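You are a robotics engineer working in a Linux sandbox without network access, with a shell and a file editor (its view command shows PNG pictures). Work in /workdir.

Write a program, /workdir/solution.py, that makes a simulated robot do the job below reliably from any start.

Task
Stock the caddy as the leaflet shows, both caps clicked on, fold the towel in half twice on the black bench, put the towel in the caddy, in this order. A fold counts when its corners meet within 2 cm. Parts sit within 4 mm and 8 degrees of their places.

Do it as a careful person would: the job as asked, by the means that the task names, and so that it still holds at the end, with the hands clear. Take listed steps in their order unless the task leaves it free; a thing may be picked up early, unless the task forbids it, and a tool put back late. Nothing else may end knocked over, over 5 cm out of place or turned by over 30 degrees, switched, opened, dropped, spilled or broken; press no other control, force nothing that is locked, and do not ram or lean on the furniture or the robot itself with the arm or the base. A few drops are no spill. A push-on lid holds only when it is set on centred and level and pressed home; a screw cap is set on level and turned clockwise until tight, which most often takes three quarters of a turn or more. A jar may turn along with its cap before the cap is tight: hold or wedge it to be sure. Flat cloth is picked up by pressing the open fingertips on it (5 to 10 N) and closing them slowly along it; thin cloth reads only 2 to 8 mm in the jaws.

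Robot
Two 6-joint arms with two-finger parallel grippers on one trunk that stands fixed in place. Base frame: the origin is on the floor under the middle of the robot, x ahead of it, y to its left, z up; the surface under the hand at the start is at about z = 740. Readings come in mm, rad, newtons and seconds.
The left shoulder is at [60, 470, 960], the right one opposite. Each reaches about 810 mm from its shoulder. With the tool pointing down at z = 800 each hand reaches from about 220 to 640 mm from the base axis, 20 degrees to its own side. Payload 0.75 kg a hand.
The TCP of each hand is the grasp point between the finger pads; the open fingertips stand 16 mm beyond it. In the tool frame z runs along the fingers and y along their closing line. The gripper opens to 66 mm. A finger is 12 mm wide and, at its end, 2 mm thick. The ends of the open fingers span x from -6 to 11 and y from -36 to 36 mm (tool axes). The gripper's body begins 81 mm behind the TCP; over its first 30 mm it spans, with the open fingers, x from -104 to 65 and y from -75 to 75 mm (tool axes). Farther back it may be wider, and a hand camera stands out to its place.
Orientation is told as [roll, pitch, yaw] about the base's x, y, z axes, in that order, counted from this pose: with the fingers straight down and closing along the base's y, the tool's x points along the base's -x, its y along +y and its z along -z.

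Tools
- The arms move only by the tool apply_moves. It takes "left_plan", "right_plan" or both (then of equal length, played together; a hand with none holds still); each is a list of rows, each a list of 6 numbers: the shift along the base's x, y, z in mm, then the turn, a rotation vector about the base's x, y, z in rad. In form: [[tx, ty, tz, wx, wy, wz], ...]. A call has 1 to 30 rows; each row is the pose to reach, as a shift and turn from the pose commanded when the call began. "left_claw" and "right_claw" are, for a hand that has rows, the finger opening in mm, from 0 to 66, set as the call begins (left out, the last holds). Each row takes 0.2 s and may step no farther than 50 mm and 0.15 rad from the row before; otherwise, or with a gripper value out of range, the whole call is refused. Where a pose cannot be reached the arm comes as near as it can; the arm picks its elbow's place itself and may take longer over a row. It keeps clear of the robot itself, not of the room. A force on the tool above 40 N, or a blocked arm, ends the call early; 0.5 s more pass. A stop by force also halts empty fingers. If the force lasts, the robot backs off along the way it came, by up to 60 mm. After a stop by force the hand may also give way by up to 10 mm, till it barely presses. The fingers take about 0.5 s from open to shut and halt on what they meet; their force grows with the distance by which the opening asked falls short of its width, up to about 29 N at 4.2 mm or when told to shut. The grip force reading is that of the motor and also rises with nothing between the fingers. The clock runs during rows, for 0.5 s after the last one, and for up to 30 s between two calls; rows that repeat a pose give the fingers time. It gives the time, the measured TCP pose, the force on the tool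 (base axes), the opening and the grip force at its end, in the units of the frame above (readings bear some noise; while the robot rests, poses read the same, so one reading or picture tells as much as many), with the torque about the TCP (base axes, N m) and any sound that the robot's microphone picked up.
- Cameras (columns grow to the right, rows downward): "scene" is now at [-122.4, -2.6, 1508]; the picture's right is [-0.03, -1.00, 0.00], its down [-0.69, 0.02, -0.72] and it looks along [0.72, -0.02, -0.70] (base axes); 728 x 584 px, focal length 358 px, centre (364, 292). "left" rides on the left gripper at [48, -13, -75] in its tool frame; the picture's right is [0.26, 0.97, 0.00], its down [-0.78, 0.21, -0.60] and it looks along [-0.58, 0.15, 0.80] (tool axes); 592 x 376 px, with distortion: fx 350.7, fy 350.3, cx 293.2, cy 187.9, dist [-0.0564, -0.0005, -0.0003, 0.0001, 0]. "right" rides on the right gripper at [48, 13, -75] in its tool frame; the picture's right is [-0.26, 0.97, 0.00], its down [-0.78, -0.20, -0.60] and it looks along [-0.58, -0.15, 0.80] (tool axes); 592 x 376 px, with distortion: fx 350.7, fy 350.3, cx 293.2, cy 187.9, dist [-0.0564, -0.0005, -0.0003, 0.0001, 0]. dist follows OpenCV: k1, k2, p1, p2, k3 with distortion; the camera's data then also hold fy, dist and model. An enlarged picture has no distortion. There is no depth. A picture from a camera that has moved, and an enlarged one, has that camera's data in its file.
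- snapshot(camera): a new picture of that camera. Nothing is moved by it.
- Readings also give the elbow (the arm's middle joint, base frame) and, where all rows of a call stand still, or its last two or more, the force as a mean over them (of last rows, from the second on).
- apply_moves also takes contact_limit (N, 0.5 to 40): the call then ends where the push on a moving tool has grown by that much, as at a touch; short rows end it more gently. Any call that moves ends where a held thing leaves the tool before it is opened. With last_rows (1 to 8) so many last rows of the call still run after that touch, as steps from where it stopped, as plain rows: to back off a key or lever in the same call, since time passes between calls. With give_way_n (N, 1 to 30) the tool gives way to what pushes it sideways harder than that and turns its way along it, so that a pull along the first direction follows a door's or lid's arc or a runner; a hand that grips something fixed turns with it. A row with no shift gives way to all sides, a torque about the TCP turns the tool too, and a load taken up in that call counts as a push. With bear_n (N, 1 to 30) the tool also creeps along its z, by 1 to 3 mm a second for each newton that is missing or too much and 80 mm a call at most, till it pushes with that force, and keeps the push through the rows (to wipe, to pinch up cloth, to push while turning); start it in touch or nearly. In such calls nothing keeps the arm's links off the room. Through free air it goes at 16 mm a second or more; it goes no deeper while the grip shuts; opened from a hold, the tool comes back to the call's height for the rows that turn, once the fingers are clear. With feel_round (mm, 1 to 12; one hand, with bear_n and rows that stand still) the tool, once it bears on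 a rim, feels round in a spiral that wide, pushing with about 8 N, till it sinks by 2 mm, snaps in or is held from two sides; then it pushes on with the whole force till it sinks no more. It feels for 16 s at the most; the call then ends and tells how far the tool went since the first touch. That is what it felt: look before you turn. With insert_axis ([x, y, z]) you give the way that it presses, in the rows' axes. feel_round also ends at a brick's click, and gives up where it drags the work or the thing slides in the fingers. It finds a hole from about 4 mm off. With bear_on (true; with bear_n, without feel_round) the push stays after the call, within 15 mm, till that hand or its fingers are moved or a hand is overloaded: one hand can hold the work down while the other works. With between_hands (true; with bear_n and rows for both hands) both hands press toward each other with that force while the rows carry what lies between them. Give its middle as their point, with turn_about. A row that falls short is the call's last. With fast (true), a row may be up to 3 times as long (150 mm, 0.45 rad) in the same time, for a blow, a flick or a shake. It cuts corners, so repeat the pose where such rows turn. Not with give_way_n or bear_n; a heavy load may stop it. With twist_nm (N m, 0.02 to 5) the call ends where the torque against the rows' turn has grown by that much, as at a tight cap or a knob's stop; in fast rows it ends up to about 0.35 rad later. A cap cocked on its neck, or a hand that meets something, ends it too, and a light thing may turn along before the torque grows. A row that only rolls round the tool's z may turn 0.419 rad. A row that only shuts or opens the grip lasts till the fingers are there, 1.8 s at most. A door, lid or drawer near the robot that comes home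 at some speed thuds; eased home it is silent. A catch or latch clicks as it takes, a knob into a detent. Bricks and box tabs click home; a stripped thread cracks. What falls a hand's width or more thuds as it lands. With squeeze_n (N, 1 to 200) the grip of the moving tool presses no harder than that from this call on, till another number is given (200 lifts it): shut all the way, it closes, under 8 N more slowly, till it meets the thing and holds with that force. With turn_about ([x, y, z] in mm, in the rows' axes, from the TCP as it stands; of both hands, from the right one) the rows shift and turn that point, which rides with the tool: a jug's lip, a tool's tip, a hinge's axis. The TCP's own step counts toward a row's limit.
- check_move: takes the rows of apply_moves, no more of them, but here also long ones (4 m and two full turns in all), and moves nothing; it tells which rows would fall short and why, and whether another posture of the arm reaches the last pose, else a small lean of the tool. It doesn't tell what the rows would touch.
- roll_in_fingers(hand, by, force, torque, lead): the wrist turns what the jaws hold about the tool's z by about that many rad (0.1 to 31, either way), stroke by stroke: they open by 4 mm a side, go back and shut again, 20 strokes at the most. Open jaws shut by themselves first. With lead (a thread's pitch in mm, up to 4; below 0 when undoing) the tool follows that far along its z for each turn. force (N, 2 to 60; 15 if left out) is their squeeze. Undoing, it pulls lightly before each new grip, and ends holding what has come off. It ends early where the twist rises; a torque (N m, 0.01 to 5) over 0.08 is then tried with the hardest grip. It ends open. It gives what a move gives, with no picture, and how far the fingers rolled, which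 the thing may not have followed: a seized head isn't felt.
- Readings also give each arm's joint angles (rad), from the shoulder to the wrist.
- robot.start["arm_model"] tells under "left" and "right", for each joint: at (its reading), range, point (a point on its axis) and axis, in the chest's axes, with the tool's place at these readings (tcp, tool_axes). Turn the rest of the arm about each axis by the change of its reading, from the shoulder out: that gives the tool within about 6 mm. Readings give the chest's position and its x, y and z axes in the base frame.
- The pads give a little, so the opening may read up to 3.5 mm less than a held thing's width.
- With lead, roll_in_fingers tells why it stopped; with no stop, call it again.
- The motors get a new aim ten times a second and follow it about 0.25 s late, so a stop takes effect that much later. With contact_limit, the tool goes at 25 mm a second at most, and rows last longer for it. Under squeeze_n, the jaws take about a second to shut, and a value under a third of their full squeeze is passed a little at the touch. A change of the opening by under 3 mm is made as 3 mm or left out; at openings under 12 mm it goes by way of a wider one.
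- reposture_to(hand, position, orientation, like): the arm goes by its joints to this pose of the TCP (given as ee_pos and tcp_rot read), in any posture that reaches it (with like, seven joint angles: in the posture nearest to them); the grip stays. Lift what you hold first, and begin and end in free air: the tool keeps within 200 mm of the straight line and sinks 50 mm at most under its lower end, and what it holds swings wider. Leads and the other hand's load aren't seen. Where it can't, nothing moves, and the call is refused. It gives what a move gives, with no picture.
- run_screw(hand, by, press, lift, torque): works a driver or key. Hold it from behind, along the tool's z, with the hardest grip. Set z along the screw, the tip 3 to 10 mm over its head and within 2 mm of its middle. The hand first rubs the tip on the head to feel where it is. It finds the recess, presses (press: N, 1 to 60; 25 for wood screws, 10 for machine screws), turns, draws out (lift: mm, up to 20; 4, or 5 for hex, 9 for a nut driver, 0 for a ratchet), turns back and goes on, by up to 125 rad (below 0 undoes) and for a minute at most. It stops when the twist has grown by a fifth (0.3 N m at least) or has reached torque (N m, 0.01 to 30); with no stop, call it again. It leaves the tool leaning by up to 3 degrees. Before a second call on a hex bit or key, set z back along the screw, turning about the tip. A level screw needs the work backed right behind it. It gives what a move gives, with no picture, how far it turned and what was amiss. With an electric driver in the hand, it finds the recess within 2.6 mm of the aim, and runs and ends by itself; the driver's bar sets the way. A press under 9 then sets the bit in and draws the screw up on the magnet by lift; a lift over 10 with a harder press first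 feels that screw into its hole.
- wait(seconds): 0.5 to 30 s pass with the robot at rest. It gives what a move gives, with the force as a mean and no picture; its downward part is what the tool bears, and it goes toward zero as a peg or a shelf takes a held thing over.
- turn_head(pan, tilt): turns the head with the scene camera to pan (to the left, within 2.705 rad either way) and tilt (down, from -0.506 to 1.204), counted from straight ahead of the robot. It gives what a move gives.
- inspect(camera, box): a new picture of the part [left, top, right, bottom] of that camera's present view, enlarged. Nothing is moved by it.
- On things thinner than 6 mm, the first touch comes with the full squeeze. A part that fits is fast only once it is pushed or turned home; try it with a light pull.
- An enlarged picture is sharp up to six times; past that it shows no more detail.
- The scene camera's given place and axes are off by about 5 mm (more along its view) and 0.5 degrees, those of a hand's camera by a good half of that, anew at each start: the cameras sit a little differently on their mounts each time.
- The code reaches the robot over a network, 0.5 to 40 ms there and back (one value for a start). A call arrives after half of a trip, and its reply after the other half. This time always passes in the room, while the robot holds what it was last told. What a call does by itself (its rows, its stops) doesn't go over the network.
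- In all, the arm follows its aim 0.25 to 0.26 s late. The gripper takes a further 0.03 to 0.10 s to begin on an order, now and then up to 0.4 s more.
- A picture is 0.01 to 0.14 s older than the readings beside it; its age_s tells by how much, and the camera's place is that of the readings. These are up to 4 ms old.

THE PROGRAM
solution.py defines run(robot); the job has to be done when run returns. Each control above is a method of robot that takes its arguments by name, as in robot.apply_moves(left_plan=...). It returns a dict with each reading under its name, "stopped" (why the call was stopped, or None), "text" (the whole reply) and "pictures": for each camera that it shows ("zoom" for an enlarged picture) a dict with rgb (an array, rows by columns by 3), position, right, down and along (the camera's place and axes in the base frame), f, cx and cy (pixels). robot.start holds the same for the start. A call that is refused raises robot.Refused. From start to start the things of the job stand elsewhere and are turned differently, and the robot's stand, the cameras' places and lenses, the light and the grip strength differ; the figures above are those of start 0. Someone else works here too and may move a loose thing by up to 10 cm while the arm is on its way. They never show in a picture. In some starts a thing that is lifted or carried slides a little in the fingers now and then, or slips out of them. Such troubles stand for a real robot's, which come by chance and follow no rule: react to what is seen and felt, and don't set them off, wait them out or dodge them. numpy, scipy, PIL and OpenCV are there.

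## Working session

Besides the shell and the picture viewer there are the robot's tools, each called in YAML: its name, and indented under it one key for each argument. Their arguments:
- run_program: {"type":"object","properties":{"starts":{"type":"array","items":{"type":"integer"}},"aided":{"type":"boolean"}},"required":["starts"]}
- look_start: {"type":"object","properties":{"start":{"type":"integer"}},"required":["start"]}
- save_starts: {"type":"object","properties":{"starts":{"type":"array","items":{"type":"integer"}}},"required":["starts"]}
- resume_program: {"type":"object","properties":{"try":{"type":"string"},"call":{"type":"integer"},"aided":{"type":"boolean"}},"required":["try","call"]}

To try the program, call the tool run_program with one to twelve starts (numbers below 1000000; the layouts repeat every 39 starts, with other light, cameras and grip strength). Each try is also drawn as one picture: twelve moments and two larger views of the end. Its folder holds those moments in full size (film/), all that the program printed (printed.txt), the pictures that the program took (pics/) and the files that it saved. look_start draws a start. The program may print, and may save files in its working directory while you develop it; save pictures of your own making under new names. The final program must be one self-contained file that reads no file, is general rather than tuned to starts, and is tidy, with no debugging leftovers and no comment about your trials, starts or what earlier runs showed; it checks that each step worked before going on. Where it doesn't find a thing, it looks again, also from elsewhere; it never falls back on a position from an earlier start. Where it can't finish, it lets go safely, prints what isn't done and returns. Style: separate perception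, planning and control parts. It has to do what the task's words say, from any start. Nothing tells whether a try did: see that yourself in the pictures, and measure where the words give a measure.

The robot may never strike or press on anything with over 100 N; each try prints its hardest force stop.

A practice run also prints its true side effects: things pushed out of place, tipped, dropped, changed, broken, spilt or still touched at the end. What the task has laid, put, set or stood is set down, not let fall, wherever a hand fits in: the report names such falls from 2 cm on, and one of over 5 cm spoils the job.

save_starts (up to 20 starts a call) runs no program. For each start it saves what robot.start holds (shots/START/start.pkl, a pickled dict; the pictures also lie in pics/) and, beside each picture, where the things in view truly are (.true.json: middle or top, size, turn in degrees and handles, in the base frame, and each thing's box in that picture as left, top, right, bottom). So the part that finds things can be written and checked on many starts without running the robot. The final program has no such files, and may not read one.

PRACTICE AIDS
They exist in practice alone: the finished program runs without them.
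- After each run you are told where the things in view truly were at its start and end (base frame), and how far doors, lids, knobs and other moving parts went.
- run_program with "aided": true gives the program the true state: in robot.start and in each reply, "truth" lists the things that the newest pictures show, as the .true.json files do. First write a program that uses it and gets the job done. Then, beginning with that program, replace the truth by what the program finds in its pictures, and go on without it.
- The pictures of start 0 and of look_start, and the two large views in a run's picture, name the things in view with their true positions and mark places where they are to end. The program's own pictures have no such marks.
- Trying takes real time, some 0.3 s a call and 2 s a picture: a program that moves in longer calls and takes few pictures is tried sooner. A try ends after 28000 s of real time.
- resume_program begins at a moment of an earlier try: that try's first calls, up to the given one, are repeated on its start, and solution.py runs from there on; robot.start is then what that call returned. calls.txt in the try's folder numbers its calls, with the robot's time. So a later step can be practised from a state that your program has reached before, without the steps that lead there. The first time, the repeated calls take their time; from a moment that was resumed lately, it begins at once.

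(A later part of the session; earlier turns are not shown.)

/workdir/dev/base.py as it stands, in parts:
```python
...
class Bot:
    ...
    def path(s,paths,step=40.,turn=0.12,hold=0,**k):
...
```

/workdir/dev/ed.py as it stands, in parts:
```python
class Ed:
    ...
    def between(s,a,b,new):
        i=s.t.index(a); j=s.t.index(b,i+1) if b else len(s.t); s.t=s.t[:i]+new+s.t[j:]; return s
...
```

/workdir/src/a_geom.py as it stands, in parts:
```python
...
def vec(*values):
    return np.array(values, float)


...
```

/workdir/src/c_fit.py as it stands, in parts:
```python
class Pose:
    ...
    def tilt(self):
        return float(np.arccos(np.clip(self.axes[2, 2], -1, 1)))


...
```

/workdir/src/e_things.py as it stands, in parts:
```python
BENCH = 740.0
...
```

```bash
cd /workdir && sed -n 118,250p src/q_parts.py
```

```text
        if abs(grasp.lean) < 0.35 and part.by_scene:
            arm.offset.learn(part.foot, foot)
        self.rig.claw([arm], 0, squeeze_n=200)
        if not -9 < arm.opening - kind.width < 4:
            self.rig.claw([arm], grasp.opening)
            raise Failure(f"the fingers did not close on the {kind.name}")
        in_hand = Pose(*arm.pose()).inverse() @ Pose(foot)
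        arm.held = Held(kind, in_hand.shifted([0, -in_hand(kind.tips * UP)[1], 0]), foot[2] - part.foot[2])
        return grasp

    def check_hold(self, arm, view):
        """See how the part now sits in the jaws."""
        held = arm.held
        if arm.opening < held.kind.width - 12:
            raise Failure(f"the {held.kind.name} slipped from the fingers")
        for pivot in (0.0, 0.3, -0.3, 0.6, -0.6):
            guess = view.tool @ held.pose.turned(turn([0, pivot, 0]), vec(2, 0, 9))
            sighting = fit_part(view, held.kind, guess, (8, 2, 10), (0.06, 4, 4))
            dev_held(arm, view, sighting)  # dev
            if sighting.sure:
                held.pose = view.tool.inverse() @ sighting.pose
                break
        return view.tool @ held.pose

    def carry(self, arm, goal, rotation, obstacles):
        """Lift the held part and carry it, as low as may be, to over a goal."""
        held, tool = arm.held, Pose(*arm.pose())
        foot = tool(held.pose.origin)
        level = plan_carry(held.kind, (foot, tool), (goal, Pose(held.tcp(goal, rotation), rotation)), obstacles)
        dev_log("carry at", level - BENCH)  # dev
        self.rig.travel({arm: [(held.tcp(at_height(foot, level), tool.axes), tool.axes),
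                               (held.tcp(at_height(goal, level), rotation), rotation)]}, 180)

    def set_down(self, arm, spot, rotation):
        """Stand the held part on the spot below, without pressing on it, and let go; gives where it stands."""
        held = arm.held
        self.check_hold(arm, self.eyes.hand(arm))
        if (Pose(*arm.pose()) @ held.pose).tilt > 0.12:
            rotation = held.upright(rotation)
        level = spot[2] + held.bias + np.median([1.0] + arm.sinking)
        height = held.tcp(at_height(spot, level + held.kind.gap), rotation)[2]
        self.rig.sink(arm, max(height, level + 4 - fingertip(rotation)[2]), rotation)
        self.rig.relax(arm)
        dev_log("drop from", held.kind.name, dev_near(held.kind, spot), "over", round(arm.pose()[0][2] - held.tcp(at_height(spot, level + held.kind.gap), rotation)[2], 1), arm.sinking)  # dev
        stood = self.let_go(arm)
        if stood is not None:
            arm.sinking.append(stood[2] - spot[2] - held.bias)
        return stood

    def let_go(self, arm, skew=np.eye(3)):
        """Open the fingers, centre them about the part and draw them off it; gives where it stands."""
        held, arm.held = arm.held, None
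        kind = held.kind
        position, rotation = arm.pose()
        guess = Pose(position + skew @ rotation @ held.pose.origin)
        self.rig.claw([arm], min(66, kind.width + 16))
        view = self.eyes.hand(arm, skew)
        sighting = fit_part(view, kind, guess, (8, 8, 6), HAND_SLACK)
        dev_part("let go", arm, sighting, guess.origin)  # dev
        foot = sighting.foot if sighting.sure else guess.origin
        position = view.tool.origin + view.tool.axes[:, 1] * view.tool.inverse()(foot + kind.tips * UP)[1]
        back = rotation[:, 2] / rotation[2, 2] * 0.5 + UP * 0.5
        clear = foot[2] + kind.solid.height + 12 - (position + fingertip(rotation))[2]
        self.rig.travel({arm: [(position + 2 * UP, rotation), (position + max(clear, 15) * back, rotation)]}, 80)
        self.rig.anchor(arm)
        return foot if sighting.sure else None


class Stocker:
    """Fills the caddy's seats."""

    def __init__(self, rig, eyes, hands):
        self.rig, self.eyes, self.hands = rig, eyes, hands
        self.filled, self.tried, self.clicked = [], set(), set()
        self.caddy = self.towel = self.arm = self.helper = None
        self.parts = []
        self.skew = None
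        self.caddy_read = self.caddy_then = None

    # ---- looking over the bench

    def bench_view(self):
        return self.eyes.scene(vec(STAND_FRONT, -600, BENCH), vec(860, 600, BENCH + 60))

    def find_caddy(self, view):
        """The caddy's pose as the scene camera sees it."""
        guesses = guess_caddy(view)
        if guesses:
            close = self.eyes.around(guesses[0](38 * along(0)), 190, 100)
            guesses += [self.caddy] * (self.caddy is not None)
            best = max((fit_caddy(close, self.filled, guess, THICK_PEG / 4, 24, (0.002, 0.06, 10, 0.1))
                        for guess in guesses), key=lambda sighting: sighting.quality, default=None)
            dev_caddy("scene caddy", best)  # dev
            if best and best.quality > 0.5:
                return best.pose
        raise Failure("the caddy is not to be seen")

    def ground(self, point):
        """The height that a part at this point stands on; None where no part can be."""
        x, y, _ = self.caddy.inverse()(point)
        if min(arm.chain.least_lean(point) for arm in self.rig.arms.values()) > 1.15 or point[0] < STAND_FRONT:
            return None
        if abs(x) < TRAY_HALF[0] and abs(y) < TRAY_HALF[1]:
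            return BENCH + TRAY_FLOOR
        if 0 < x < 200 and abs(y) < 108:
            return BENCH + RIM
        if x > 270 and abs(y) < 300:
            return None
        return self.towel.top if self.towel.depth(point) > 20 else BENCH

    def hide_filled(self, view, caddy):
        for seat in self.filled:
            hide_part(view, seat.kind, Pose(caddy(seat.foot)))

    def survey(self):
        """Find the caddy, the towel and the loose parts."""
        self.hands.park(*self.rig.arms.values())
        view = self.bench_view()
        self.towel, self.caddy = Towel(view), self.find_caddy(view)
        self.arm, self.helper = sorted(self.rig.arms.values(), key=lambda arm: norm(arm.chain.shoulder - self.caddy.origin))
        self.hide_filled(view, self.caddy)
        wanted = [seat.kind for seat in LEAFLET if seat not in self.filled]
        self.candidates = {kind: find_parts(view, kind, self.ground) for kind in set(wanted)}
        self.parts = [part for kind, found in self.candidates.items() for part in found[:wanted.count(kind)]]
        dev_log("survey", *[x for p in self.parts for x in (p.kind.name, p.foot, p.quality)])  # dev

    def pick_out(self, kind):
        """The part of this kind to take next, seen from close; and that view."""
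        likely = sorted((part for part in self.parts if part.kind is kind), key=lambda part: self.arm.chain.least_lean(part.foot))
        for rough in likely + [other for other in self.candidates[kind][:5] if other not in likely]:
            view = self.eyes.around(rough.foot, 85)
            part = fit_part(view, kind, rough.pose, (10, 10, 0), (0.01, 8, 0.1))
            dev_part("scene", None, part, rough.foot)  # dev
```

```bash
cd /workdir && cat src/e_things.py src/m_plan.py
```

```text
BENCH = 740.0
TOWEL_LENGTH, TOWEL_WIDTH, TOWEL_THICKNESS = 402.0, 297.0, 6.0
STAND_SHADOW = 232.0


class Kind:
    """A kind of part: its shape and colour, its width in the jaws, the fingertips' height on it,
    and the gap to leave under it when it is let go; slide is how far it can slide in the jaws."""

    def __init__(self, name, solid, tint, width, tips, gap):
        self.name, self.solid, self.tint = name, solid, tint
        self.width, self.tips, self.gap = width, tips, gap
        self.slide = solid.height - tips

    def likeness(self, view):
        if self.tint:
            return view.tint(*self.tint)
        return 2.2 * np.log(view.rgb.min(2) + 5)

    def mask(self, view):
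        if self.tint:
            return view.tint(*self.tint) > 0.5
        return (view.saturation < 0.2) & (view.value > max(110.0, 1.5 * np.percentile(view.value, 30)))


TAPE = Solid([rounded(26.5, 0, 19, 0, 0)], core=17.8)
BRUSH = Kind("brush", Solid([rounded(15.9, 38.2, 56, 5, 5), rounded(22, 16.4, 30.4, 0.3, 4.8)]), (20, 40, 0.28), 31, 36, 4)
RED_TAPE = Kind("red tape", TAPE, (-20, 22, 0.3), 53, 6, 6)
BLUE_TAPE = Kind("blue tape", TAPE, (205, 250, 0.3), 53, 6, 6)
BAG_ROLL = Kind("bag roll", Solid([rounded(15.7, 0, 60, 0, 0)], core=7.9), (64, 152, 0.22), 31, 32, 4)
CAP = Kind("cap", Solid([rounded(19, 0, 16.2, 0, 3.6)]), None, 37, 5.5, 8)


class Sighting:
    """A fitted pose, with how well the picture bears it out."""

    def __init__(self, kind, pose, contrast, agreeing, seen):
        self.kind, self.pose, self.contrast, self.seen = kind, pose, contrast, seen
        self.by_scene = True
        self.share = agreeing / max(seen, 1)
        self.quality = self.share * min(contrast, 1.0)
        self.sure = seen > 20 and (self.share > 0.6 and contrast > 0.45 or self.share > 0.72 and contrast > 0.15)

    @property
    def foot(self):
        return self.pose.origin

    @property
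    def under_grip(self):
        """The foot of an upright part that would be gripped at the same point."""
        return self.pose(self.kind.tips * UP) - self.kind.tips * UP

    @property
    def on_bench(self):
        return self.foot[2] < BENCH + 3


def fit_part(view, kind, guess, spans, slack):
    """Look for a part around a guess; slack is for its tilt, its place and its height."""
    solid, likeness, (tilt, aside, height) = kind.solid, kind.likeness(view), slack

    def searched(pose, within):
        return search_pose(view, solid.edges(pose.inverse()(view.eye)), pose, within, 2.0, likeness)[0]

    def fitted(rough):
        widths = np.geomspace(max(5.0, 3.2 * view.scale(rough(solid.middle))), 3, 5).tolist() + [3]
        pose, agreeing, seen = fit_pose(view, solid.edges, rough, solid.middle, widths,
                                        [tilt] * 3 + [aside, aside, height], likeness)
        contrast = contrasts(view, solid.edges(pose.inverse()(view.eye)), pose, np.zeros((1, 3)), likeness, 1.5)[0]
        return Sighting(kind, pose, float(contrast), agreeing, seen)

    def merit(sighting):
        return sighting.sure, sighting.share + 0.15 * sighting.contrast

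    best = max(fitted(guess), fitted(searched(guess, spans)), key=merit)
    if best.share < 0.85 and tilt > 0.03:
        middle = best.pose(solid.middle)
        tilted = [Pose(middle - axes @ solid.middle, axes)
                  for axes in (turn(0.1 * along(angle)) @ guess.axes for angle in np.arange(6) * np.pi / 3)]
        others = [fitted(searched(pose, (8, 8, 6))) for pose in tilted]
        best = max([best] + [other for other in others if other.share > best.share + 0.08], key=merit)
    return best


def hide_part(view, kind, pose):
    for hull in kind.solid.hulls(pose.inverse()(view.eye)):
        pixels = np.int32(view.project(pose(hull)))
        cv2.fillPoly(view.hidden, [pixels], 1.0)
        cv2.polylines(view.hidden, [pixels], True, 1.0, 11)


def patches(view, mask, z, least, most):
    """Middles, at this height, of a mask's patches that measure between these areas."""
    mask = cv2.morphologyEx(np.uint8(mask & (view.hidden == 0)), cv2.MORPH_OPEN, np.ones((3, 3), np.uint8))
    _, _, stats, centres = cv2.connectedComponentsWithStats(mask)
    middles = view.at_level(centres[1:] + 0.5, z)
    return [middle for middle, area in zip(middles, stats[1:, cv2.CC_STAT_AREA])
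            if least < area / view.scale(middle) ** 2 < most]


def find_parts(view, kind, ground):
    """Standing parts of one kind, the best seen first; ground(point) is the height there, or None."""
    solid, found = kind.solid, []
    size = 2 * solid.radius * max(solid.height, solid.radius)
    for middle in patches(view, kind.mask(view), BENCH + 0.6 * solid.height, 0.12 * size, 4 * size):
        level = ground(middle)
        if level is not None:
            guess = Pose(at_height(view.at_level(view.project(middle), level + 0.6 * solid.height), level))
            sighting = fit_part(view, kind, guess, (26, 26, 0), (0.01, 8, 0.3))
            if sighting.share > 0.4 and sighting.contrast > 0.25:
                found.append(sighting)
    found.sort(key=lambda sighting: -sighting.quality)
    return [a for i, a in enumerate(found) if all(norm(a.foot - b.foot) > 2 * solid.radius - 8 for b in found[:i])]


def largest_outline(mask):
    """The pixels round a mask's largest patch, or None."""
    mask = cv2.morphologyEx(np.uint8(mask), cv2.MORPH_OPEN, np.ones((3, 3), np.uint8))
    contours = cv2.findContours(mask, cv2.RETR_EXTERNAL, cv2.CHAIN_APPROX_NONE)[0]
    best = max(contours, key=cv2.contourArea, default=None)
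    return None if best is None or cv2.contourArea(best) < 400 else best[:, 0] + 0.5


def enclosing_box(points):
    """Middle, lengthwise direction, length and width of the smallest level box round these points."""
    a, b, c, _ = np.c_[cv2.boxPoints(cv2.minAreaRect(np.float32(points[:, :2]))), np.zeros(4)]
    short, long = sorted([b - a, c - b], key=norm)
    return at_height((a + c) / 2, BENCH), unit(long), norm(long), norm(short)


# The caddy's frame has its origin on the bench under the middle of the tray, and x toward the pegs.
RIM, TRAY_FLOOR = 30.0, 4.0
TRAY_HALF = vec(117, 100)
WELL, THICK_PEG, THIN_PEG = vec(162.4, 72, RIM), vec(162.4, -4, RIM), vec(162.4, -74.6, RIM)
STUD = Solid([[(3.6, 0), (3.6, 7), (2.6, 8)]])
PEGS = [(Solid([[(15, 0), (15, 38.5), (13.5, 40)]]), THICK_PEG), (STUD, at_height(THICK_PEG, 70)),
        (Solid([[(5.7, 0), (5.7, 60.5), (4.7, 61.5)]]), THIN_PEG), (STUD, at_height(THIN_PEG, 91.5))]
RIM_LINES = [((-125, -105.9), (116, -105.9)), ((125, -108), (200.5, -108)), ((200.5, -108), (200.5, 108)),
             ((200.5, 108), (125, 108)), ((116, 105.9), (-125, 105.9)), ((-125, 105.9), (-125, -105.9)),
             ((122.1, -100), (122.1, 100))]
RIM_EDGES = np.vstack([edge_line((*a, RIM), (*b, RIM), 3.5)[1:-1] for a, b in RIM_LINES] + [edge_ring(WELL, 23.5, 40)])


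class Seat:
    """A part's place in the caddy; top is the height of the rim or stud that it goes over.

    The hand aims short of the place by so much, since its camera, looking ahead, underrates the way.
    """

    def __init__(self, name, kind, place, height, top, short=0.0):
        self.name, self.kind, self.foot, self.top = name, kind, at_height(place, height), top
        self.aim = self.foot - [short, 0, 0]


LEAFLET = [Seat("the brush in the well", BRUSH, WELL, 12, RIM),
           Seat("the red tape on the thick peg", RED_TAPE, THICK_PEG, 30, 78),
           Seat("the blue tape on the thick peg", BLUE_TAPE, THICK_PEG, 49, 78),
           Seat("the bag roll on the thin peg", BAG_ROLL, THIN_PEG, 30, 99.5, 1.5),
           Seat("a cap on the thin peg", CAP, THIN_PEG, 91.5, 99.5, 2.3),
           Seat("a cap on the thick peg", CAP, THICK_PEG, 70, 78, 0.7)]


def caddy_edges(eye, filled):
    """The edges of the caddy and of the parts on its filled seats, as far as they are seen from the eye."""
    solids = PEGS + [(seat.kind.solid, seat.foot) for seat in filled]
    runs = [RIM_EDGES] + [solid.edges(eye - foot)[::3 if solid is STUD else 1] + np.r_[foot, 0, 0, 0]
                          for solid, foot in solids]
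    owners = np.repeat(np.arange(-1, len(solids)), [len(run) for run in runs])
    edges = np.vstack(runs)
    hidden = np.zeros(len(edges), bool)
    for i, (solid, foot) in enumerate(solids):
        under = (edges[:, 2] < foot[2] + solid.height - 0.5) & (owners != i)
        hidden[under] |= solid.covers(edges[under, :3] - foot, eye - foot, solid.hulls(eye - foot))
    return edges[~hidden]


def fit_caddy(view, filled, guess, pivot, span, slack):
    """Look for the caddy within span of a guess; slack is for its tilt, its turn, its place and its height."""
    edges = caddy_edges(guess.inverse()(view.eye), filled)
    edges = edges[view.shows(view.project(guess(edges[:, :3])), -60)]
    if len(edges) < 20:
        return Sighting(None, guess, 0.0, 0, 0)
    rough, contrast = search_pose(view, edges[::2], guess, (span, span, 0), 2.0, view.tones / 0.7)
    width = max(6.0, 4 * view.scale(guess(pivot)))
    tilt, yaw, aside, height = slack
    likeness = np.max([caddy_tint(view)] + [np.float32(2) * seat.kind.mask(view) for seat in filled], axis=0)
    pose, agreeing, seen = fit_pose(view, lambda eye: caddy_edges(eye, filled), rough, pivot,
                                    np.geomspace(width, 3, 6).tolist() + [2.5],
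                                    [tilt, tilt, yaw, aside, aside, height], likeness)
    return Sighting(None, pose, contrast, agreeing, seen)


def refit_caddy(view, filled, guess):
    """Find the caddy in a view whose camera may be turned by some degrees."""
    slack = (0.06, 0.06, 12, 8)
    poses = [fit_caddy(view, filled, guess.turned(turn(yaw * UP), view.eye), THICK_PEG, 36, slack).pose
             for yaw in np.linspace(-0.12, 0.12, 9)]
    return max((fit_caddy(view, filled, pose, THICK_PEG, 4, slack) for pose in poses), key=lambda found: found.share)


def caddy_tint(view):
    return view.tint(165, 203, 0.25)


def guess_caddy(view):
    """The caddy's rough pose, both ways round: where a box of its size covers most of its colour."""
    cells = np.stack(np.meshgrid(np.arange(100, 950, 6.0), np.arange(-700, 700, 6.0), BENCH + 0.7 * RIM), -1)[:, :, 0]
    pixels = view.project(cells)
    plan = view.sample(caddy_tint(view), pixels) * view.shows(pixels).astype(np.float32)
    x, y = np.meshgrid(*[np.arange(-216, 217, 6.0)] * 2)
    found = []
    for yaw in np.radians(np.arange(-90, 90, 3)):
        outside = np.maximum(np.abs(x * np.cos(yaw) + y * np.sin(yaw)) - 165, np.abs(y * np.cos(yaw) - x * np.sin(yaw)) - 110)
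        box = np.float32((outside < 0) - 1.0 * ((outside > 6) & (outside < 24)))
        scores = cv2.filter2D(plan, -1, box / (outside < 0).sum(), borderType=cv2.BORDER_CONSTANT)
        found.append((scores.max(), yaw, scores.argmax()))
    score, yaw, cell = max(found)
    middle = at_height(cells.reshape(-1, 3)[cell], BENCH)
    return [Pose(middle - 38 * along(way), turn(way * UP)) for way in (yaw, yaw + np.pi) if score > 0.2]


def towel_tint(view):
    return np.maximum(view.tint(39, 60, 0.45), view.tint(44, 66, 0.28, 190))


def hide_towel(view):
    view.hidden[cv2.dilate(np.uint8(towel_tint(view) > 0.5), np.ones((9, 9), np.uint8)) > 0] = 1.0


class Towel:
    """The outline of the towel, lying so many layers thick."""

    def __init__(self, view, layers=1, base=BENCH):
        pixels = largest_outline(towel_tint(view) > 0.5)
        if pixels is None:
            raise Failure("the towel is not to be seen")
        self.top = base + layers * TOWEL_THICKNESS
        outline = view.at_level(pixels, self.top)
        outward = np.cross(np.roll(outline, -6, 0) - np.roll(outline, 6, 0), UP)
        outward *= np.sign(((outline - outline.mean(0)) * outward).sum())
        facing = ((view.eye - outline) * outward).sum(1) > 0
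        outline[facing] = view.at_level(pixels[facing], base + 1.5)
        self.outline = outline * [1, 1, 0] + self.top * UP
        self.sighted = in_plain_sight(view, pixels)
        self.polygon = np.float32(self.outline[:, :2])
        self.area = cv2.contourArea(self.polygon)
        middle, lengthwise, self.length, self.width = enclosing_box(self.outline)
        self.middle = at_height(middle, self.top)
        self.left = max([lengthwise, -lengthwise, np.cross(UP, lengthwise), np.cross(lengthwise, UP)], key=lambda v: v[1])
        self.ahead = np.cross(self.left, UP)

    def corner(self, ahead, left):
        """The corner that lies farthest that way; each sign is 1 or -1."""
        return self.outline[np.argmax(self.outline @ (ahead * self.ahead + left * self.left))]

    def midway(self, a, b):
        """The point halfway along a short edge, from its near corner to its far one, and its direction there.

        Where the robot's stand hides the near corner, the way is measured from the far one.
        """
        first, last = (int(np.linalg.norm(self.outline - corner, axis=1).argmin()) for corner in (a, b))
        ring, count = np.roll(self.outline, -first, 0), (last - first) % len(self.outline)
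        run = ring[:count + 1] if count < len(ring) / 2 else np.roll(ring, -1, 0)[count - 1:][::-1]
        run = run[np.linspace(0, len(run) - 1, 9).astype(int)]
        marks = np.r_[0, np.cumsum(np.linalg.norm(np.diff(run, axis=0), axis=1))]
        whole = TOWEL_WIDTH if a[0] < STAND_SHADOW else marks[-1]
        before, middle, after = (vec(*(np.interp(share * whole, marks + whole - marks[-1], column) for column in run.T))
                                 for share in (0.25, 0.5, 0.75))
        return middle, unit(after - before)

    def depth(self, point):
        """How far inside the outline a point lies; below 0 outside."""
        return cv2.pointPolygonTest(self.polygon, (float(point[0]), float(point[1])), True)

    def edge(self, point, way, half_width=10.0, span=40.0):
        """Where the line that runs this way through a point near the edge crosses it."""
        offsets = self.outline - point
        near = self.sighted & (np.abs(offsets @ np.cross(UP, way)) < half_width) & (np.abs(offsets @ way) < span)
        if near.sum() < 4:
            raise Failure("the towel's edge is not where it should be")
        return at_height(point + np.median(offsets[near] @ way) * way, self.top)


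STAND_FRONT, STAND_TOP = 190.0, 835.0
FULL_STRETCH = 0.968


def fingertip(rotation):
    """From the TCP to the lowest point between the fingertips."""
    return rotation @ vec(2.5 + 5.5 * np.clip(-6 * rotation[2, 0], -1, 1), 0, 16)


def hand_points(opening):
    """Points on the fingers, the gripper's body and the cameras, in the tool frame."""
    points = []
    for z in (16, 11, 5, -3, -13, -25, -40, -55, -70):
        back, front = np.interp(z, [-70, -55, 16], [-20, -30, -3]), np.interp(z, [-70, -55, -20, 16], [20, 27, 16, 8])
        for y in (opening / 2, opening / 2 + np.interp(z, [-42, 16], [25, 2])):
            points += [(x, side * y, z) for x in (back, (back + front) / 2, front) for side in (-1, 1)]
    points += [(x, y, -81) for x in (-40, -5, 30) for y in range(-75, 76, 25)]
    points += [(x, y, z) for x, z in ((52, -72), (62, -76), (66, -86), (52, -100), (38, -86)) for y in (-25, 0, 25)]
    points += [(x, y, -88) for x in (-104, -75) for y in (-21, 21)]
    return np.array(points, float)


def part_points(kind, foot):
    return foot + edge_ring(np.zeros(3), kind.solid.radius, 12)[:, :3]


class Obstacles:
    """What stands on the bench, as upright posts."""

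    def __init__(self):
        self.posts = np.zeros((0, 4))

    def add(self, tops, radius):
        tops = np.reshape(tops, (-1, 3))
        self.posts = np.vstack([self.posts, np.c_[tops, np.full(len(tops), radius)]])

    def add_part(self, kind, foot):
        for cloud in kind.solid.clouds:
            self.add(foot + cloud[:, 2].max() * UP, np.linalg.norm(cloud[:, :2], axis=1).max())

    def add_caddy(self, pose):
        self.add(pose(RIM_EDGES[::4, :3]), 6.0)
        self.add(pose([WELL, THICK_PEG, THIN_PEG]), 38.0)
        self.add(pose([at_height(THICK_PEG, 88), at_height(THIN_PEG, 110)]), 20.0)

    def add_towel(self, towel, near):
        spots = at_height(near, towel.top) + grid(64, 64, 0, step=4.0)
        self.add([spot for spot in spots if 2 < towel.depth(spot) < 36], 3.0)

    def shift(self, by):
        self.posts[:, :3] += by

    def clearance(self, points):
        """The least distance of these points from the posts and the robot's stand."""
        middle = points.mean(0)[:2]
        span = np.linalg.norm(points[:, :2] - middle, axis=1).max()
        posts = self.posts[np.linalg.norm(self.posts[:, :2] - middle, axis=1) < span + 70]
        points = points[points[:, 2] < STAND_TOP + 40]
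        aside = np.linalg.norm(points[:, None, :2] - posts[:, :2], axis=2) - posts[:, 3]
        gaps = np.r_[np.c_[aside.ravel(), (points[:, None, 2] - posts[:, 2]).ravel()],
                     points[:, ::2] - [STAND_FRONT, STAND_TOP]]
        return float(np.min(np.linalg.norm(np.maximum(gaps, 0), axis=1) + np.minimum(gaps.max(1), 0), initial=30.0))


class Grasp:
    """How the hand stands to a part that it takes; shift moves the grip off the part's middle."""

    def __init__(self, kind, yaw, lean, shift=0.0):
        self.kind, self.yaw, self.lean, self.shift = kind, yaw, lean, shift
        self.rotation = tool_axes(yaw, lean)
        self.opening = min(66.0, kind.width + 16)
        pad = self.rotation @ vec(2, 0, 9 if kind.solid.height < 30 else 4)
        self.offset = at_height(shift * along(yaw) - pad, kind.tips - fingertip(self.rotation)[2])
        self.near = max(20.0, kind.solid.height + 8 - kind.tips)
        self.hover = max(self.near + 15, 76 - kind.tips)

    def tcp(self, foot, rise=0.0):
        """The TCP at a part with this foot, drawn back along the fingers till it is higher by rise."""
        return foot + self.offset + rise * self.rotation[:, 2] / self.rotation[2, 2]

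    def clearance(self, foot, obstacles):
        hand = hand_points(self.opening) @ self.rotation.T
        body = hand[hand @ self.rotation[:, 2] < -60] + self.offset
        return min(body[:, 2].min() - 6, obstacles.clearance(np.vstack([hand + self.tcp(foot, rise) for rise in (0, 15, 30, 50)])))

    def stretch(self, chain, foot):
        return max(chain.stretch(self.tcp(foot, rise), self.rotation) for rise in (0, self.hover))


def plan_grasps(chain, kind, foot, obstacles, onward, shifts=(0.0,)):
    """Grasps that are in reach and clear, the best first; onward(lean) is a lean's cost for what follows."""
    outward, options = chain.outward(foot), []
    for lean in np.arange(-10, 28) * 0.04:
        for swing in np.radians(np.arange(-105, 106, 7.5)):
            for shift in shifts:
                cost = abs(lean) + onward(lean) + 0.2 * abs(swing) + 0.03 * abs(shift)
                options.append((cost, outward + swing, lean, shift))
    ranked, best = [], np.inf
    for cost, *shape in sorted(options):
        if cost >= best + 0.4 or cost == np.inf:
            break
        grasp = Grasp(kind, *shape)
        stretch = grasp.stretch(chain, foot)
        if stretch < FULL_STRETCH:
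            clearance = grasp.clearance(foot, obstacles)
            if clearance > 2:
                cost += 0.006 * max(0.0, 14 - clearance) ** 2 + 8 * max(0.0, stretch - 0.95)
                ranked.append((cost, len(ranked), grasp))
                best = min(ranked)[0]
    return [grasp for _, _, grasp in sorted(ranked)]


class Relay:
    """The spots on the towel where one hand can leave a part for the other."""

    def __init__(self, giver, taker, towel, obstacles):
        spots = [spot for spot in towel.middle + grid(200, 200, 0, step=12.0) if towel.depth(spot) > 50]
        self.spots = [spot for spot in spots if spot[0] > STAND_FRONT + 90
                      and obstacles.clearance(spot + edge_ring(20 * UP, 45, 10)[:, :3]) > 18]
        if not self.spots:
            raise Failure("there is no room on the towel to pass a part on")
        self.leans = np.array([[arm.chain.least_lean(arm.offset(spot) + 10 * UP) for spot in self.spots]
                               for arm in (giver, taker)]).clip(-1, 2)

    def costs(self, lean):
        giving, taking = self.leans
        return 10 * np.maximum(giving - lean, 0) + 1.3 * np.maximum(taking, 0) + 0.05 * np.maximum(giving - lean, taking)

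    def cost(self, lean):
        return float(self.costs(lean).min())

    def spot(self, lean):
        return self.spots[int(np.argmin(self.costs(lean)))]


def plan_carry(kind, start, goal, obstacles):
    """The lowest level at which a part's foot gets from one place to another, even if it slides in the jaws.

    start and goal each give the part's foot and the tool's Pose.
    """
    (foot, tool), (end, end_tool) = start, goal
    hand = tool(hand_points(kind.width)) - foot
    swing = turn_of(end_tool.axes @ tool.axes.T)
    part = part_points(kind, (6 - kind.slide) * UP)
    for level in np.arange(max(foot[2], end[2]) + 18, BENCH + 140, 6.0):
        shares = np.linspace(0, 1, 2 + int(norm(end - foot) / 15))
        feet = [at_height(foot + share * (end - foot), level) for share in shares]
        if all(obstacles.clearance(np.vstack([part, hand @ turn(share * swing).T]) + at) > 10
               for at, share in zip(feet, shares)):
            return level
    return BENCH + 140
```

```bash
cd /workdir && cat src/a_geom.py src/c_fit.py src/p_ctl.py
```

```text
"""Stocks the clean-up caddy, folds the towel twice and lays it in the caddy.

Lengths are in mm, angles in rad, places in the robot's base frame.
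The file has four parts: geometry, perception, planning and control.
"""
import copy

import cv2
import numpy as np
from scipy.spatial.transform import Rotation

# ======================================================================
# Geometry
# ======================================================================

UP = np.array([0.0, 0.0, 1.0])
TOOL_DOWN = np.diag([-1.0, 1.0, -1.0])
SIDES = {"left": 1.0, "right": -1.0}


class Failure(Exception):
    """A step cannot be done."""


def vec(*values):
    return np.array(values, float)


def norm(v):
    return float(np.linalg.norm(v))


def unit(v):
    return np.asarray(v, float) / max(norm(v), 1e-9)


def turn(w):
    """Rotation matrix of a rotation vector."""
    return cv2.Rodrigues(np.asarray(w, float))[0]


def turn_of(matrix):
    """Rotation vector of a rotation matrix."""
    return Rotation.from_matrix(matrix).as_rotvec()


def turn_between(a, b):
    """The smallest rotation that takes direction a to direction b."""
    axis = np.cross(unit(a), unit(b))
    return turn(unit(axis) * np.arctan2(norm(axis), unit(a) @ unit(b)))


def heading(v):
    return float(np.arctan2(v[1], v[0]))


def along(angle):
    return vec(np.cos(angle), np.sin(angle), 0.0)


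def wrap(angle):
    return (angle + np.pi) % (2 * np.pi) - np.pi


def at_height(point, z):
    return vec(point[0], point[1], z)


def tool_axes(yaw, lean=0.0, roll=0.0):
    """Tool orientation: the fingers lean toward the heading yaw and close across it."""
    return turn([0, 0, yaw]) @ turn([0, -lean, 0]) @ turn([roll, 0, 0]) @ TOOL_DOWN


class Pose:
    """Where a thing's own frame lies."""

    def __init__(self, origin, axes=None):
        self.origin = np.array(origin, float)
        self.axes = np.eye(3) if axes is None else axes

    def __call__(self, points):
        return np.asarray(points, float) @ self.axes.T + self.origin

    def __matmul__(self, other):
        return Pose(self(other.origin), self.axes @ other.axes)

    def inverse(self):
        return Pose(-self.axes.T @ self.origin, self.axes.T)

    def shifted(self, shift):
        return Pose(self.origin + shift, self.axes)

    def turned(self, rotation, pivot):
        return Pose(rotation @ (self.origin - pivot) + pivot, rotation @ self.axes)

    @property
    def tilt(self):
        return float(np.arccos(np.clip(self.axes[2, 2], -1, 1)))


def edge_line(a, b, spacing=5.0):
    """Points along a straight edge, each with its direction."""
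    a, b = np.array(a, float), np.array(b, float)
    count = max(2, int(norm(b - a) / spacing))
    shares = (np.arange(count)[:, None] + 0.5) / count
    return np.hstack([a + (b - a) * shares, np.tile(unit(b - a), (count, 1))])


def edge_ring(centre, radius, count, first=0.0, last=2 * np.pi):
    """Points along a level arc, each with its direction."""
    angles = first + (last - first) * (np.arange(count) + 0.5) / count
    outward = np.stack([np.cos(angles), np.sin(angles), 0 * angles], 1)
    return np.hstack([centre + radius * outward, np.sign(last - first) * np.cross(UP, outward)])


def edge_pixels(view, edges, pose):
    """Where edge points fall in the picture, and the unit normals to their right."""
    pixels = view.project(pose(edges[:, :3]))
    ahead = view.project(pose(edges[:, :3] + 0.05 * edges[:, 3:])) - pixels
    ahead /= np.linalg.norm(ahead, axis=1, keepdims=True) + 1e-12
    return pixels, np.stack([-ahead[:, 1], ahead[:, 0]], 1)


def in_plain_sight(view, pixels):
    return view.shows(pixels) & (view.sample(view.hidden, pixels[:, None])[:, 0] < 0.01)


def find_edges(view, pixels, normals, width, likeness=None):
    """The best edge within so many pixels along each normal, and whether there is one.

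    With a likeness map, edges count more where it falls off along the normal.
    """
    steps = np.arange(-width - 1, width + 1.01, 0.5)
    line = pixels[:, None] + steps[:, None] * normals[:, None]
    aside = np.arange(-2, 3)[:, None] * (normals[:, ::-1] * [1, -1])[:, None, None]
    tones = view.sample(view.tones, line[:, :, None] + aside).mean(2)
    slope = np.linalg.norm(tones[:, 2:] - tones[:, :-2], axis=2)
    steps, line = steps[2:-2], line[:, 2:-2]
    before, here, after = slope[:, :-2], slope[:, 1:-1], slope[:, 2:]
    merit = (here >= before) & (here > after) & (here > 0.08)
    merit = merit * np.minimum(here, 0.6) * np.exp(-(steps / width) ** 2)
    if likeness is not None:
        step = 3 * normals[:, None]
        merit *= 0.25 + np.clip(view.sample(likeness, line - step) - view.sample(likeness, line + step), -0.2, 1)
    best = (np.arange(len(pixels)), merit.argmax(1))
    bend = np.minimum(before[best] - 2 * here[best] + after[best], -1e-9)
    found = line[best] + np.clip(0.25 * (before[best] - after[best]) / bend, -0.5, 0.5)[:, None] * normals
    return found, (merit[best] > 0) & in_plain_sight(view, found)


def fit_pose(view, model, guess, pivot, widths, slack, likeness=None):
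    """Lay a model's edges on the picture's; gives the pose and how many edge points agree.

    model(eye) gives the edges as seen from there. slack is how far the guess may be off:
    three turns about the pivot, then three shifts.
    """
    pose, change = guess, np.zeros(6)
    centre = guess(pivot)

    def changed(by):
        return guess.turned(turn(by[:3]), centre).shifted(by[3:])

    agreeing = seen = 0
    for width in widths:
        edges = model(pose.inverse()(view.eye))
        pixels, normals = edge_pixels(view, edges, pose)
        sighted = in_plain_sight(view, pixels)
        seen = int(sighted.sum())
        if seen < 8:
            return guess, 0, seen
        found, good = find_edges(view, pixels[sighted], normals[sighted], width, likeness)
        points, found, normals = edges[sighted, :3][good], found[good], normals[sighted][good]

        def misses(by):
            return ((view.project(changed(by)(points)) - found) * normals).sum(1)

        for _ in range(3):
            miss = misses(change)
            slopes = np.stack([(misses(change + 1e-4 * row) - miss) / 1e-4 for row in np.eye(6)], 1)
            weights = 1 / ((0.3 * width) ** 2 + miss ** 2) / 4
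            prior = 1 / np.square(slack)
            change = change - np.linalg.solve(slopes.T @ (slopes * weights[:, None]) + np.diag(prior),
                                              slopes.T @ (weights * miss) + prior * change)
        pose = changed(change)
        agreeing = int((np.abs(misses(change)) < 1.2).sum())
    return pose, agreeing, seen


def grid(*spans, step):
    """All shifts within these half spans along x, y and z."""
    ticks = [step * np.arange(-int(span / step), int(span / step) + 1) for span in spans]
    return np.stack(np.meshgrid(*ticks), -1).reshape(-1, 3)


def contrasts(view, edges, pose, shifts, likeness, depth):
    """For each shift of the pose, how much the likeness falls off across the edges, 1 at best."""
    normals = edge_pixels(view, edges, pose)[1] * max(2.0, depth * view.scale(pose(edges[:, :3].mean(0))))
    pixels = view.project(pose(edges[:, :3]) + shifts[:, None])
    sighted = view.shows(pixels) & (view.sample(view.hidden, pixels) < 0.01)
    fall = view.sample(likeness, pixels - normals) - view.sample(likeness, pixels + normals)
    if fall.ndim == 3:
        fall = np.linalg.norm(fall, axis=2)
    return (np.clip(fall, -1, 1) * sighted).sum(1) / np.maximum(sighted.sum(1), 0.5 * len(edges))


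def search_pose(view, edges, guess, spans, step, likeness):
    """The shift of a guess at which the edges enclose the likeness best, and that contrast."""
    shifts = grid(*spans, step=step)
    scores = contrasts(view, edges, guess, shifts, likeness, 0.8 * step)
    return guess.shifted(shifts[scores.argmax()]), float(scores.max())


class Solid:
    """A round thing, as convex pieces that each have a profile of (radius, height)."""

    def __init__(self, pieces, core=0.0):
        self.core = core
        self.radius = max(radius for piece in pieces for radius, _ in piece)
        self.height = max(height for piece in pieces for _, height in piece)
        self.middle = vec(0, 0, self.height / 2)
        self.clouds = [np.vstack([edge_ring(vec(0, 0, height), radius, 60)[:, :3] for radius, height in piece])
                       for piece in pieces]

    def flatten(self, points, eye):
        """Points as seen from the eye, on a plane through the middle."""
        sight = unit(self.middle - eye)
        right = unit(np.cross(sight, vec(0.013, 0.007, 1)))
        local = (points - eye) @ np.array([right, np.cross(sight, right), sight]).T
        return np.float32(local[:, :2] / np.maximum(local[:, 2:], 1) * norm(self.middle - eye))

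    def hulls(self, eye):
        """Each piece's outline as a closed run of points."""
        return [cloud[cv2.convexHull(self.flatten(cloud, eye), returnPoints=False, clockwise=True)[:, 0]]
                for cloud in self.clouds]

    def covers(self, points, eye, hulls):
        """Which points lie within the given outlines, as seen from the eye."""
        flat, within = self.flatten(points, eye), np.zeros(len(points), bool)
        for hull in hulls:
            corners = self.flatten(hull, eye)
            sides, offsets = np.roll(corners, -1, 0) - corners, flat[:, None] - corners
            within |= (sides[:, 0] * offsets[..., 1] - sides[:, 1] * offsets[..., 0] < 0).all(1)
        return within

    def edges(self, eye):
        """The outline and the rim of the core, running so that the body lies to the left."""
        hulls, runs = self.hulls(eye), []
        for i, hull in enumerate(hulls):
            hull = np.vstack([hull, hull[:1]])
            marks = np.r_[0, np.cumsum(np.linalg.norm(np.diff(self.flatten(hull, eye), axis=0), axis=1))]
            stations = np.linspace(0, marks[-1], 64, endpoint=False)
            behind, here, ahead = (np.stack([np.interp((stations + step) % marks[-1], marks, column)
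                                             for column in hull.T], 1) for step in (-1, 0, 1))
            runs.append(np.hstack([here, (ahead - behind) / 2])[~self.covers(here, eye, hulls[:i] + hulls[i + 1:])])
        if self.core and not 0 < eye[2] < self.height:
            above = eye[2] > 0
            runs.append(edge_ring(vec(0, 0, self.height * above), self.core, 32, 0, 2 * np.pi * (-1 if above else 1)))
        return np.vstack(runs)


def rounded(radius, low, high, below, above):
    """Profile of a cylinder whose lower and upper edges are rounded by these radii."""
    angles = np.linspace(0, np.pi / 2, 5)
    return ([(radius - below * (1 - np.sin(a)), low + below * (1 - np.cos(a))) for a in angles[:5 if below else 1]]
            + [(radius - above * (1 - np.cos(a)), high - above * (1 - np.sin(a))) for a in angles[:5 if above else 1]])


# ======================================================================
# Control
# ======================================================================

class Arm:
    """One arm's state: what it reads and what it was told."""

    def __init__(self, rig, side):
        self.rig, self.side = rig, side
        self.chain = Chain(rig.readings, side)
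        self.aim = None
        self.aim_known = False
        self.offset = Offset()
        self.held = None
        self.sinking = []

    def read(self, name):
        return self.rig.readings[f"{self.side}_{name}"]

    @property
    def opening(self):
        return self.read("opening")

    def pose(self):
        rotation = Rotation.from_euler("xyz", self.read("tcp_rot")).as_matrix() @ TOOL_DOWN
        return np.array(self.read("ee_pos"), float), rotation

    def joints(self):
        return self.chain.inverse(*self.pose(), np.array(self.read("joint angles"))[Chain.MOVING])

    def guess_aim(self, pushing=0.0):
        """Reckon the commanded pose anew, after the robot changed it by itself."""
        position = self.pose()[0]
        joints = self.joints() - self.chain.trailing(position)[0]
        position, rotation, _ = self.chain.forward(joints)
        self.aim, self.aim_known = (position - pushing * UP, rotation), False

    def aims_for(self, poses, push=1.0):
        """Commands that bring the tool through these poses despite sag and, by the share push, friction."""
        joints = self.joints()
        sag, band = self.chain.trailing(self.pose()[0])
        lag = joints - self.chain.inverse(*self.aim, joints)
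        drag = np.clip((sag - lag) / band, -1, 1)
        rest = lag - (sag - band * drag)
        aims = []
        for position, rotation in poses:
            target = self.chain.inverse(position, rotation, joints)
            drag = np.clip(drag + (target - joints) / 0.003, -1, 1)
            if self.aim_known:
                rest = rest * np.exp(-np.abs(target - joints) / 0.05)
            sag, band = self.chain.trailing(position)
            aims.append(self.chain.forward(target - (sag - push * band * drag) - rest)[:2])
            joints = target
        return aims


class Rig:
    """The robot's controls, in absolute poses."""

    def __init__(self, robot):
        self.robot, self.readings = robot, robot.start
        self.calls = 0  # dev
        self.arms = {side: Arm(self, side) for side in SIDES}
        self.left, self.right = self.arms["left"], self.arms["right"]
        for arm in self.arms.values():
            arm.guess_aim()

    def call(self, control, **arguments):
        reply = getattr(self.robot, control)(**arguments)
        if "left_ee_pos" in reply:
            self.readings = reply
        dev_call(self, control, arguments, reply)  # dev
        return reply

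    def anchor(self, arm):
        """Make the commanded pose known again. The hand must be in free air."""
        if arm.aim_known:
            return
        position, rotation = arm.aim
        angles = Rotation.from_matrix(rotation @ TOOL_DOWN).as_euler("xyz")
        try:
            reply = self.call("reposture_to", hand=arm.side, position=position.tolist(),
                              orientation=angles.tolist(), like=arm.read("joint angles"))
            arm.aim_known = not reply["stopped"]
        except self.robot.Refused:
            pass

    def can_reach(self, arm, poses):
        rows = [np.r_[position - arm.aim[0], turn_of(rotation @ arm.aim[1].T)].tolist() for position, rotation in poses]
        reply = self.call("check_move", **{f"{arm.side}_plan": rows})
        dev_log("check", reply["text"][:200])  # dev
        return "fall short" not in reply["text"]

    def send(self, aims, **options):
        """Play commanded poses, a list for each arm, in calls of 30 rows at the most."""
        count = len(next(iter(aims.values())))
        for first in range(0, count, 30):
            plans = {}
            for arm, poses in aims.items():
                plans[f"{arm.side}_plan"] = [
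                    np.r_[position - arm.aim[0], turn_of(rotation @ arm.aim[1].T)].tolist()
                    for position, rotation in poses[first:first + 30]]
            reply = self.call("apply_moves", **plans, **options)
            for arm, poses in aims.items():
                arm.aim = poses[min(first + 30, count) - 1]
                if reply["stopped"]:
                    arm.aim, arm.aim_known = arm.pose(), False
                elif "bear_n" in options or f"{arm.side} hand out of reach" in reply["text"]:
                    arm.guess_aim(options.get("bear_n", 0.0))
            if reply["stopped"] or not all(arm.aim is poses[min(first + 30, count) - 1] for arm, poses in aims.items()):
                break
        return reply

    def follow(self, paths, speed=150.0, **options):
        """Move one or both tools through waypoints, starting and ending gently."""
        routes = {arm: [arm.pose()] + list(path) for arm, path in paths.items()}
        lengths = np.max([[max(norm(b[0] - a[0]), 270 * norm(turn_of(b[1] @ a[1].T)), 1e-3)
                           for a, b in zip(route, route[1:])] for route in routes.values()], axis=0)
        marks = np.r_[0, np.cumsum(lengths)]
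        stations, done = [], 0.0
        while done < marks[-1]:
            done = min(marks[-1], done + min(0.2 * speed, 8 + done, 4 + 0.5 * (marks[-1] - done)))
            stations.append(done)
        aims = {}
        for arm, route in routes.items():
            poses = []
            for station in stations:
                i = min(np.searchsorted(marks, station) - 1, len(lengths) - 1)
                share, (p, r), (q, s) = (station - marks[i]) / lengths[i], route[i], route[i + 1]
                poses.append((p + share * (q - p), turn(share * turn_of(s @ r.T)) @ r))
            aims[arm] = arm.aims_for(poses)
        return self.send(split_long_steps(aims), **options)

    def travel(self, paths, speed=240.0, **options):
        """Follow waypoints through free air."""
        reply = self.follow(paths, speed, **options)
        if reply["stopped"]:
            raise Failure(f"a move was cut short ({reply['stopped']})")

    def move(self, arm, position, rotation=None, **options):
        rotation = arm.pose()[1] if rotation is None else rotation
        return self.follow({arm: [(position, rotation)]}, **options)

    def settle(self, targets, within=1.5, tries=4):
        """Nudge the tools till their readings are at the targets; tells the error left."""
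        for attempt in range(tries + 1):
            errors = {arm: max(norm(p - arm.pose()[0]), 100 * norm(turn_of(r @ arm.pose()[1].T)))
                      for arm, (p, r) in targets.items()}
            astray = {arm: [targets[arm]] for arm in targets if errors[arm] > within}
            if not astray or attempt == tries:
                break
            self.travel(astray)
        dev_log("settled", attempt, list(errors.values()))  # dev
        return max(errors.values())

    def sink(self, arm, height, rotation):
        """Lower the TCP straight down to a height, in steps that cannot overshoot it."""
        position = arm.pose()[0]
        self.travel({arm: [(at_height(position, min(position[2], height + 7)), rotation)]}, 80)
        for _ in range(3):
            short = arm.pose()[0][2] - height
            if short > 2:
                self.send({arm: [(arm.aim[0] - min(short - 1, 8) * UP, arm.aim[1])]})

    def relax(self, arm):
        """Take the push off the joints, so that the tool creeps no farther."""
        self.send(split_long_steps({arm: arm.aims_for([arm.pose()], push=0.0)}))

    def stay(self, arms, rows=1, **options):
        return self.send({arm: [arm.aim] * rows for arm in arms}, **options)

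    def claw(self, arms, opening, rows=1, **options):
        return self.stay(arms, rows, **{f"{arm.side}_claw": float(opening) for arm in arms}, **options)


def split_long_steps(aims):
    """Put in rows wherever a step between commanded poses is too long for one row."""
    result = {arm: [] for arm in aims}
    last = {arm: arm.aim for arm in aims}
    for row in zip(*aims.values()):
        steps = {arm: (p - last[arm][0], turn_of(r @ last[arm][1].T)) for arm, (p, r) in zip(aims, row)}
        count = 1 + int(max(max(norm(shift) / 48, norm(w) / 0.14) for shift, w in steps.values()))
        for arm, (shift, w) in steps.items():
            p, r = last[arm]
            result[arm] += [(p + shift * k / count, turn(w * k / count) @ r) for k in range(1, count + 1)]
            last[arm] = result[arm][-1]
    return result
```

```bash
cd /workdir && cp src/r_cloth.py src/old_r_cloth_P.py && cat dev/ed.py && cat src/x_f1.py && python3 - <<'E'
import sys; sys.path.insert(0,'dev')
from ed import Ed
with Ed('r_cloth') as e:
    e.between('P = dict(off=0','class Folder:', '''P = {}  # dev

# The open towel hangs from its middle line and is laid down toward the robot; these are the fingertips'
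# offsets from where they end, ahead and up, and the fingers' tilt.
LAYING_PATH = [(230, 147, 0.75), (197, 135, 0.75), (165, 122, 0.75), (133, 108, 0.78)] + [
    (155 * left, 145 * left ** 1.25, np.interp(left, [0, 0.5, 1], [0.7, 0.85, 0.75])) for left in np.linspace(0.72, 0, 9)]
FIRST_CREASE = vec(370, 150, BENCH + 7)
RIDGE_INSET, END_INSET, STACK_ASIDE = 16.0, 67.0, -13.0


class Folder:''') if False else None
E
sed -n 1,40p dev/ed.py
```

```text
class Ed:
    def __init__(s,name): s.f=f'/workdir/src/{name}.py'; s.t=open(s.f).read()
    def rep(s,a,b):
        assert s.t.count(a)==1,(s.t.count(a),a)
        s.t=s.t.replace(a,b); return s
    def between(s,a,b,new):
        i=s.t.index(a); j=s.t.index(b,i+1) if b else len(s.t); s.t=s.t[:i]+new+s.t[j:]; return s
    def __enter__(s): return s
    def __exit__(s,t,*a):
        if t is None: open(s.f,'w').write(s.t)
TAIL=[(155*(1-s),145*(1-s)**1.25) for s in np.linspace(0.28,1,9)]
PROFS={'s205':[(205,145),(180,134),(155,122),(130,108)]+TAIL,
 's180':[(180,145),(163,134),(146,122),(128,108)]+TAIL,
 's230':[(230,147),(197,135),(165,122),(133,108)]+TAIL,
 'lin':[(215*(1-s),147*(1-s)**0.9) for s in np.linspace(0,1,13)],
 'steep':[(110*(1-s),145*(1-s)**1.25) for s in np.linspace(0,1,12)]}
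def dev_f1(self,spots,crest,inward):
    rig=self.rig
    def look(tag):
        c=np.mean([a.pose()[0] for a in spots],0)
        dev_zoom(rig,[[300,420,740],[300,-120,740],[640,420,960],[640,-120,960]]); C=dev_corners()
        if C is None: return
        T={a.side:a.pose()[0]+fingertip(a.pose()[1])-(a.offset(c)-c) for a in spots}
        dev_log('F1P',tag,rig.calls,'h',round(T['left'][2]-740),'bot',(C[0]-T['left'])[:2].round(),round(C[0][2]-740),(C[1]-T['right'])[:2].round(),round(C[1][2]-740),'off',(C[3]-C[0])[:2].round(),(C[2]-C[1])[:2].round())
    first=True
    for name in P['probe']:
        paths={}
        for arm,(tips,axes) in spots.items():
            side=SIDES[arm.side]; end=at_height(arm.offset(crest+[0,side*(TOWEL_LENGTH/2-17),0]),crest[2])
            if not first: tips=end+[60,0,0]
            paths[arm]=[(at_height(tips,900),arm.chain.leaning(at_height(tips,900),heading(inward[arm])))]
            for x,z in PROFS[name]:
                t=end+[x,0,z]; paths[arm].append((t,arm.chain.leaning(t,-side*np.pi/2,turn([0,-np.interp(x,[0,77,155],[0.7,0.85,0.75]),0]))))
        self.guide({a:p[:2] for a,p in paths.items()},120)
        if first:
            pass
        self.guide({a:p[2:] for a,p in paths.items()},80)
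        look(name+' END'); first=False
    self.release(24,-22*along(0))
class Ed:
    def __init__(s,name): s.f=f'/workdir/src/{name}.py'; s.t=open(s.f).read()
    def rep(s,a,b):
        assert s.t.count(a)==1,(s.t.count(a),a)
        s.t=s.t.replace(a,b); return s
    def between(s,a,b,new):
        i=s.t.index(a); j=s.t.index(b,i+1) if b else len(s.t); s.t=s.t[:i]+new+s.t[j:]; return s
    def __enter__(s): return s
    def __exit__(s,t,*a):
        if t is None: open(s.f,'w').write(s.t)
```

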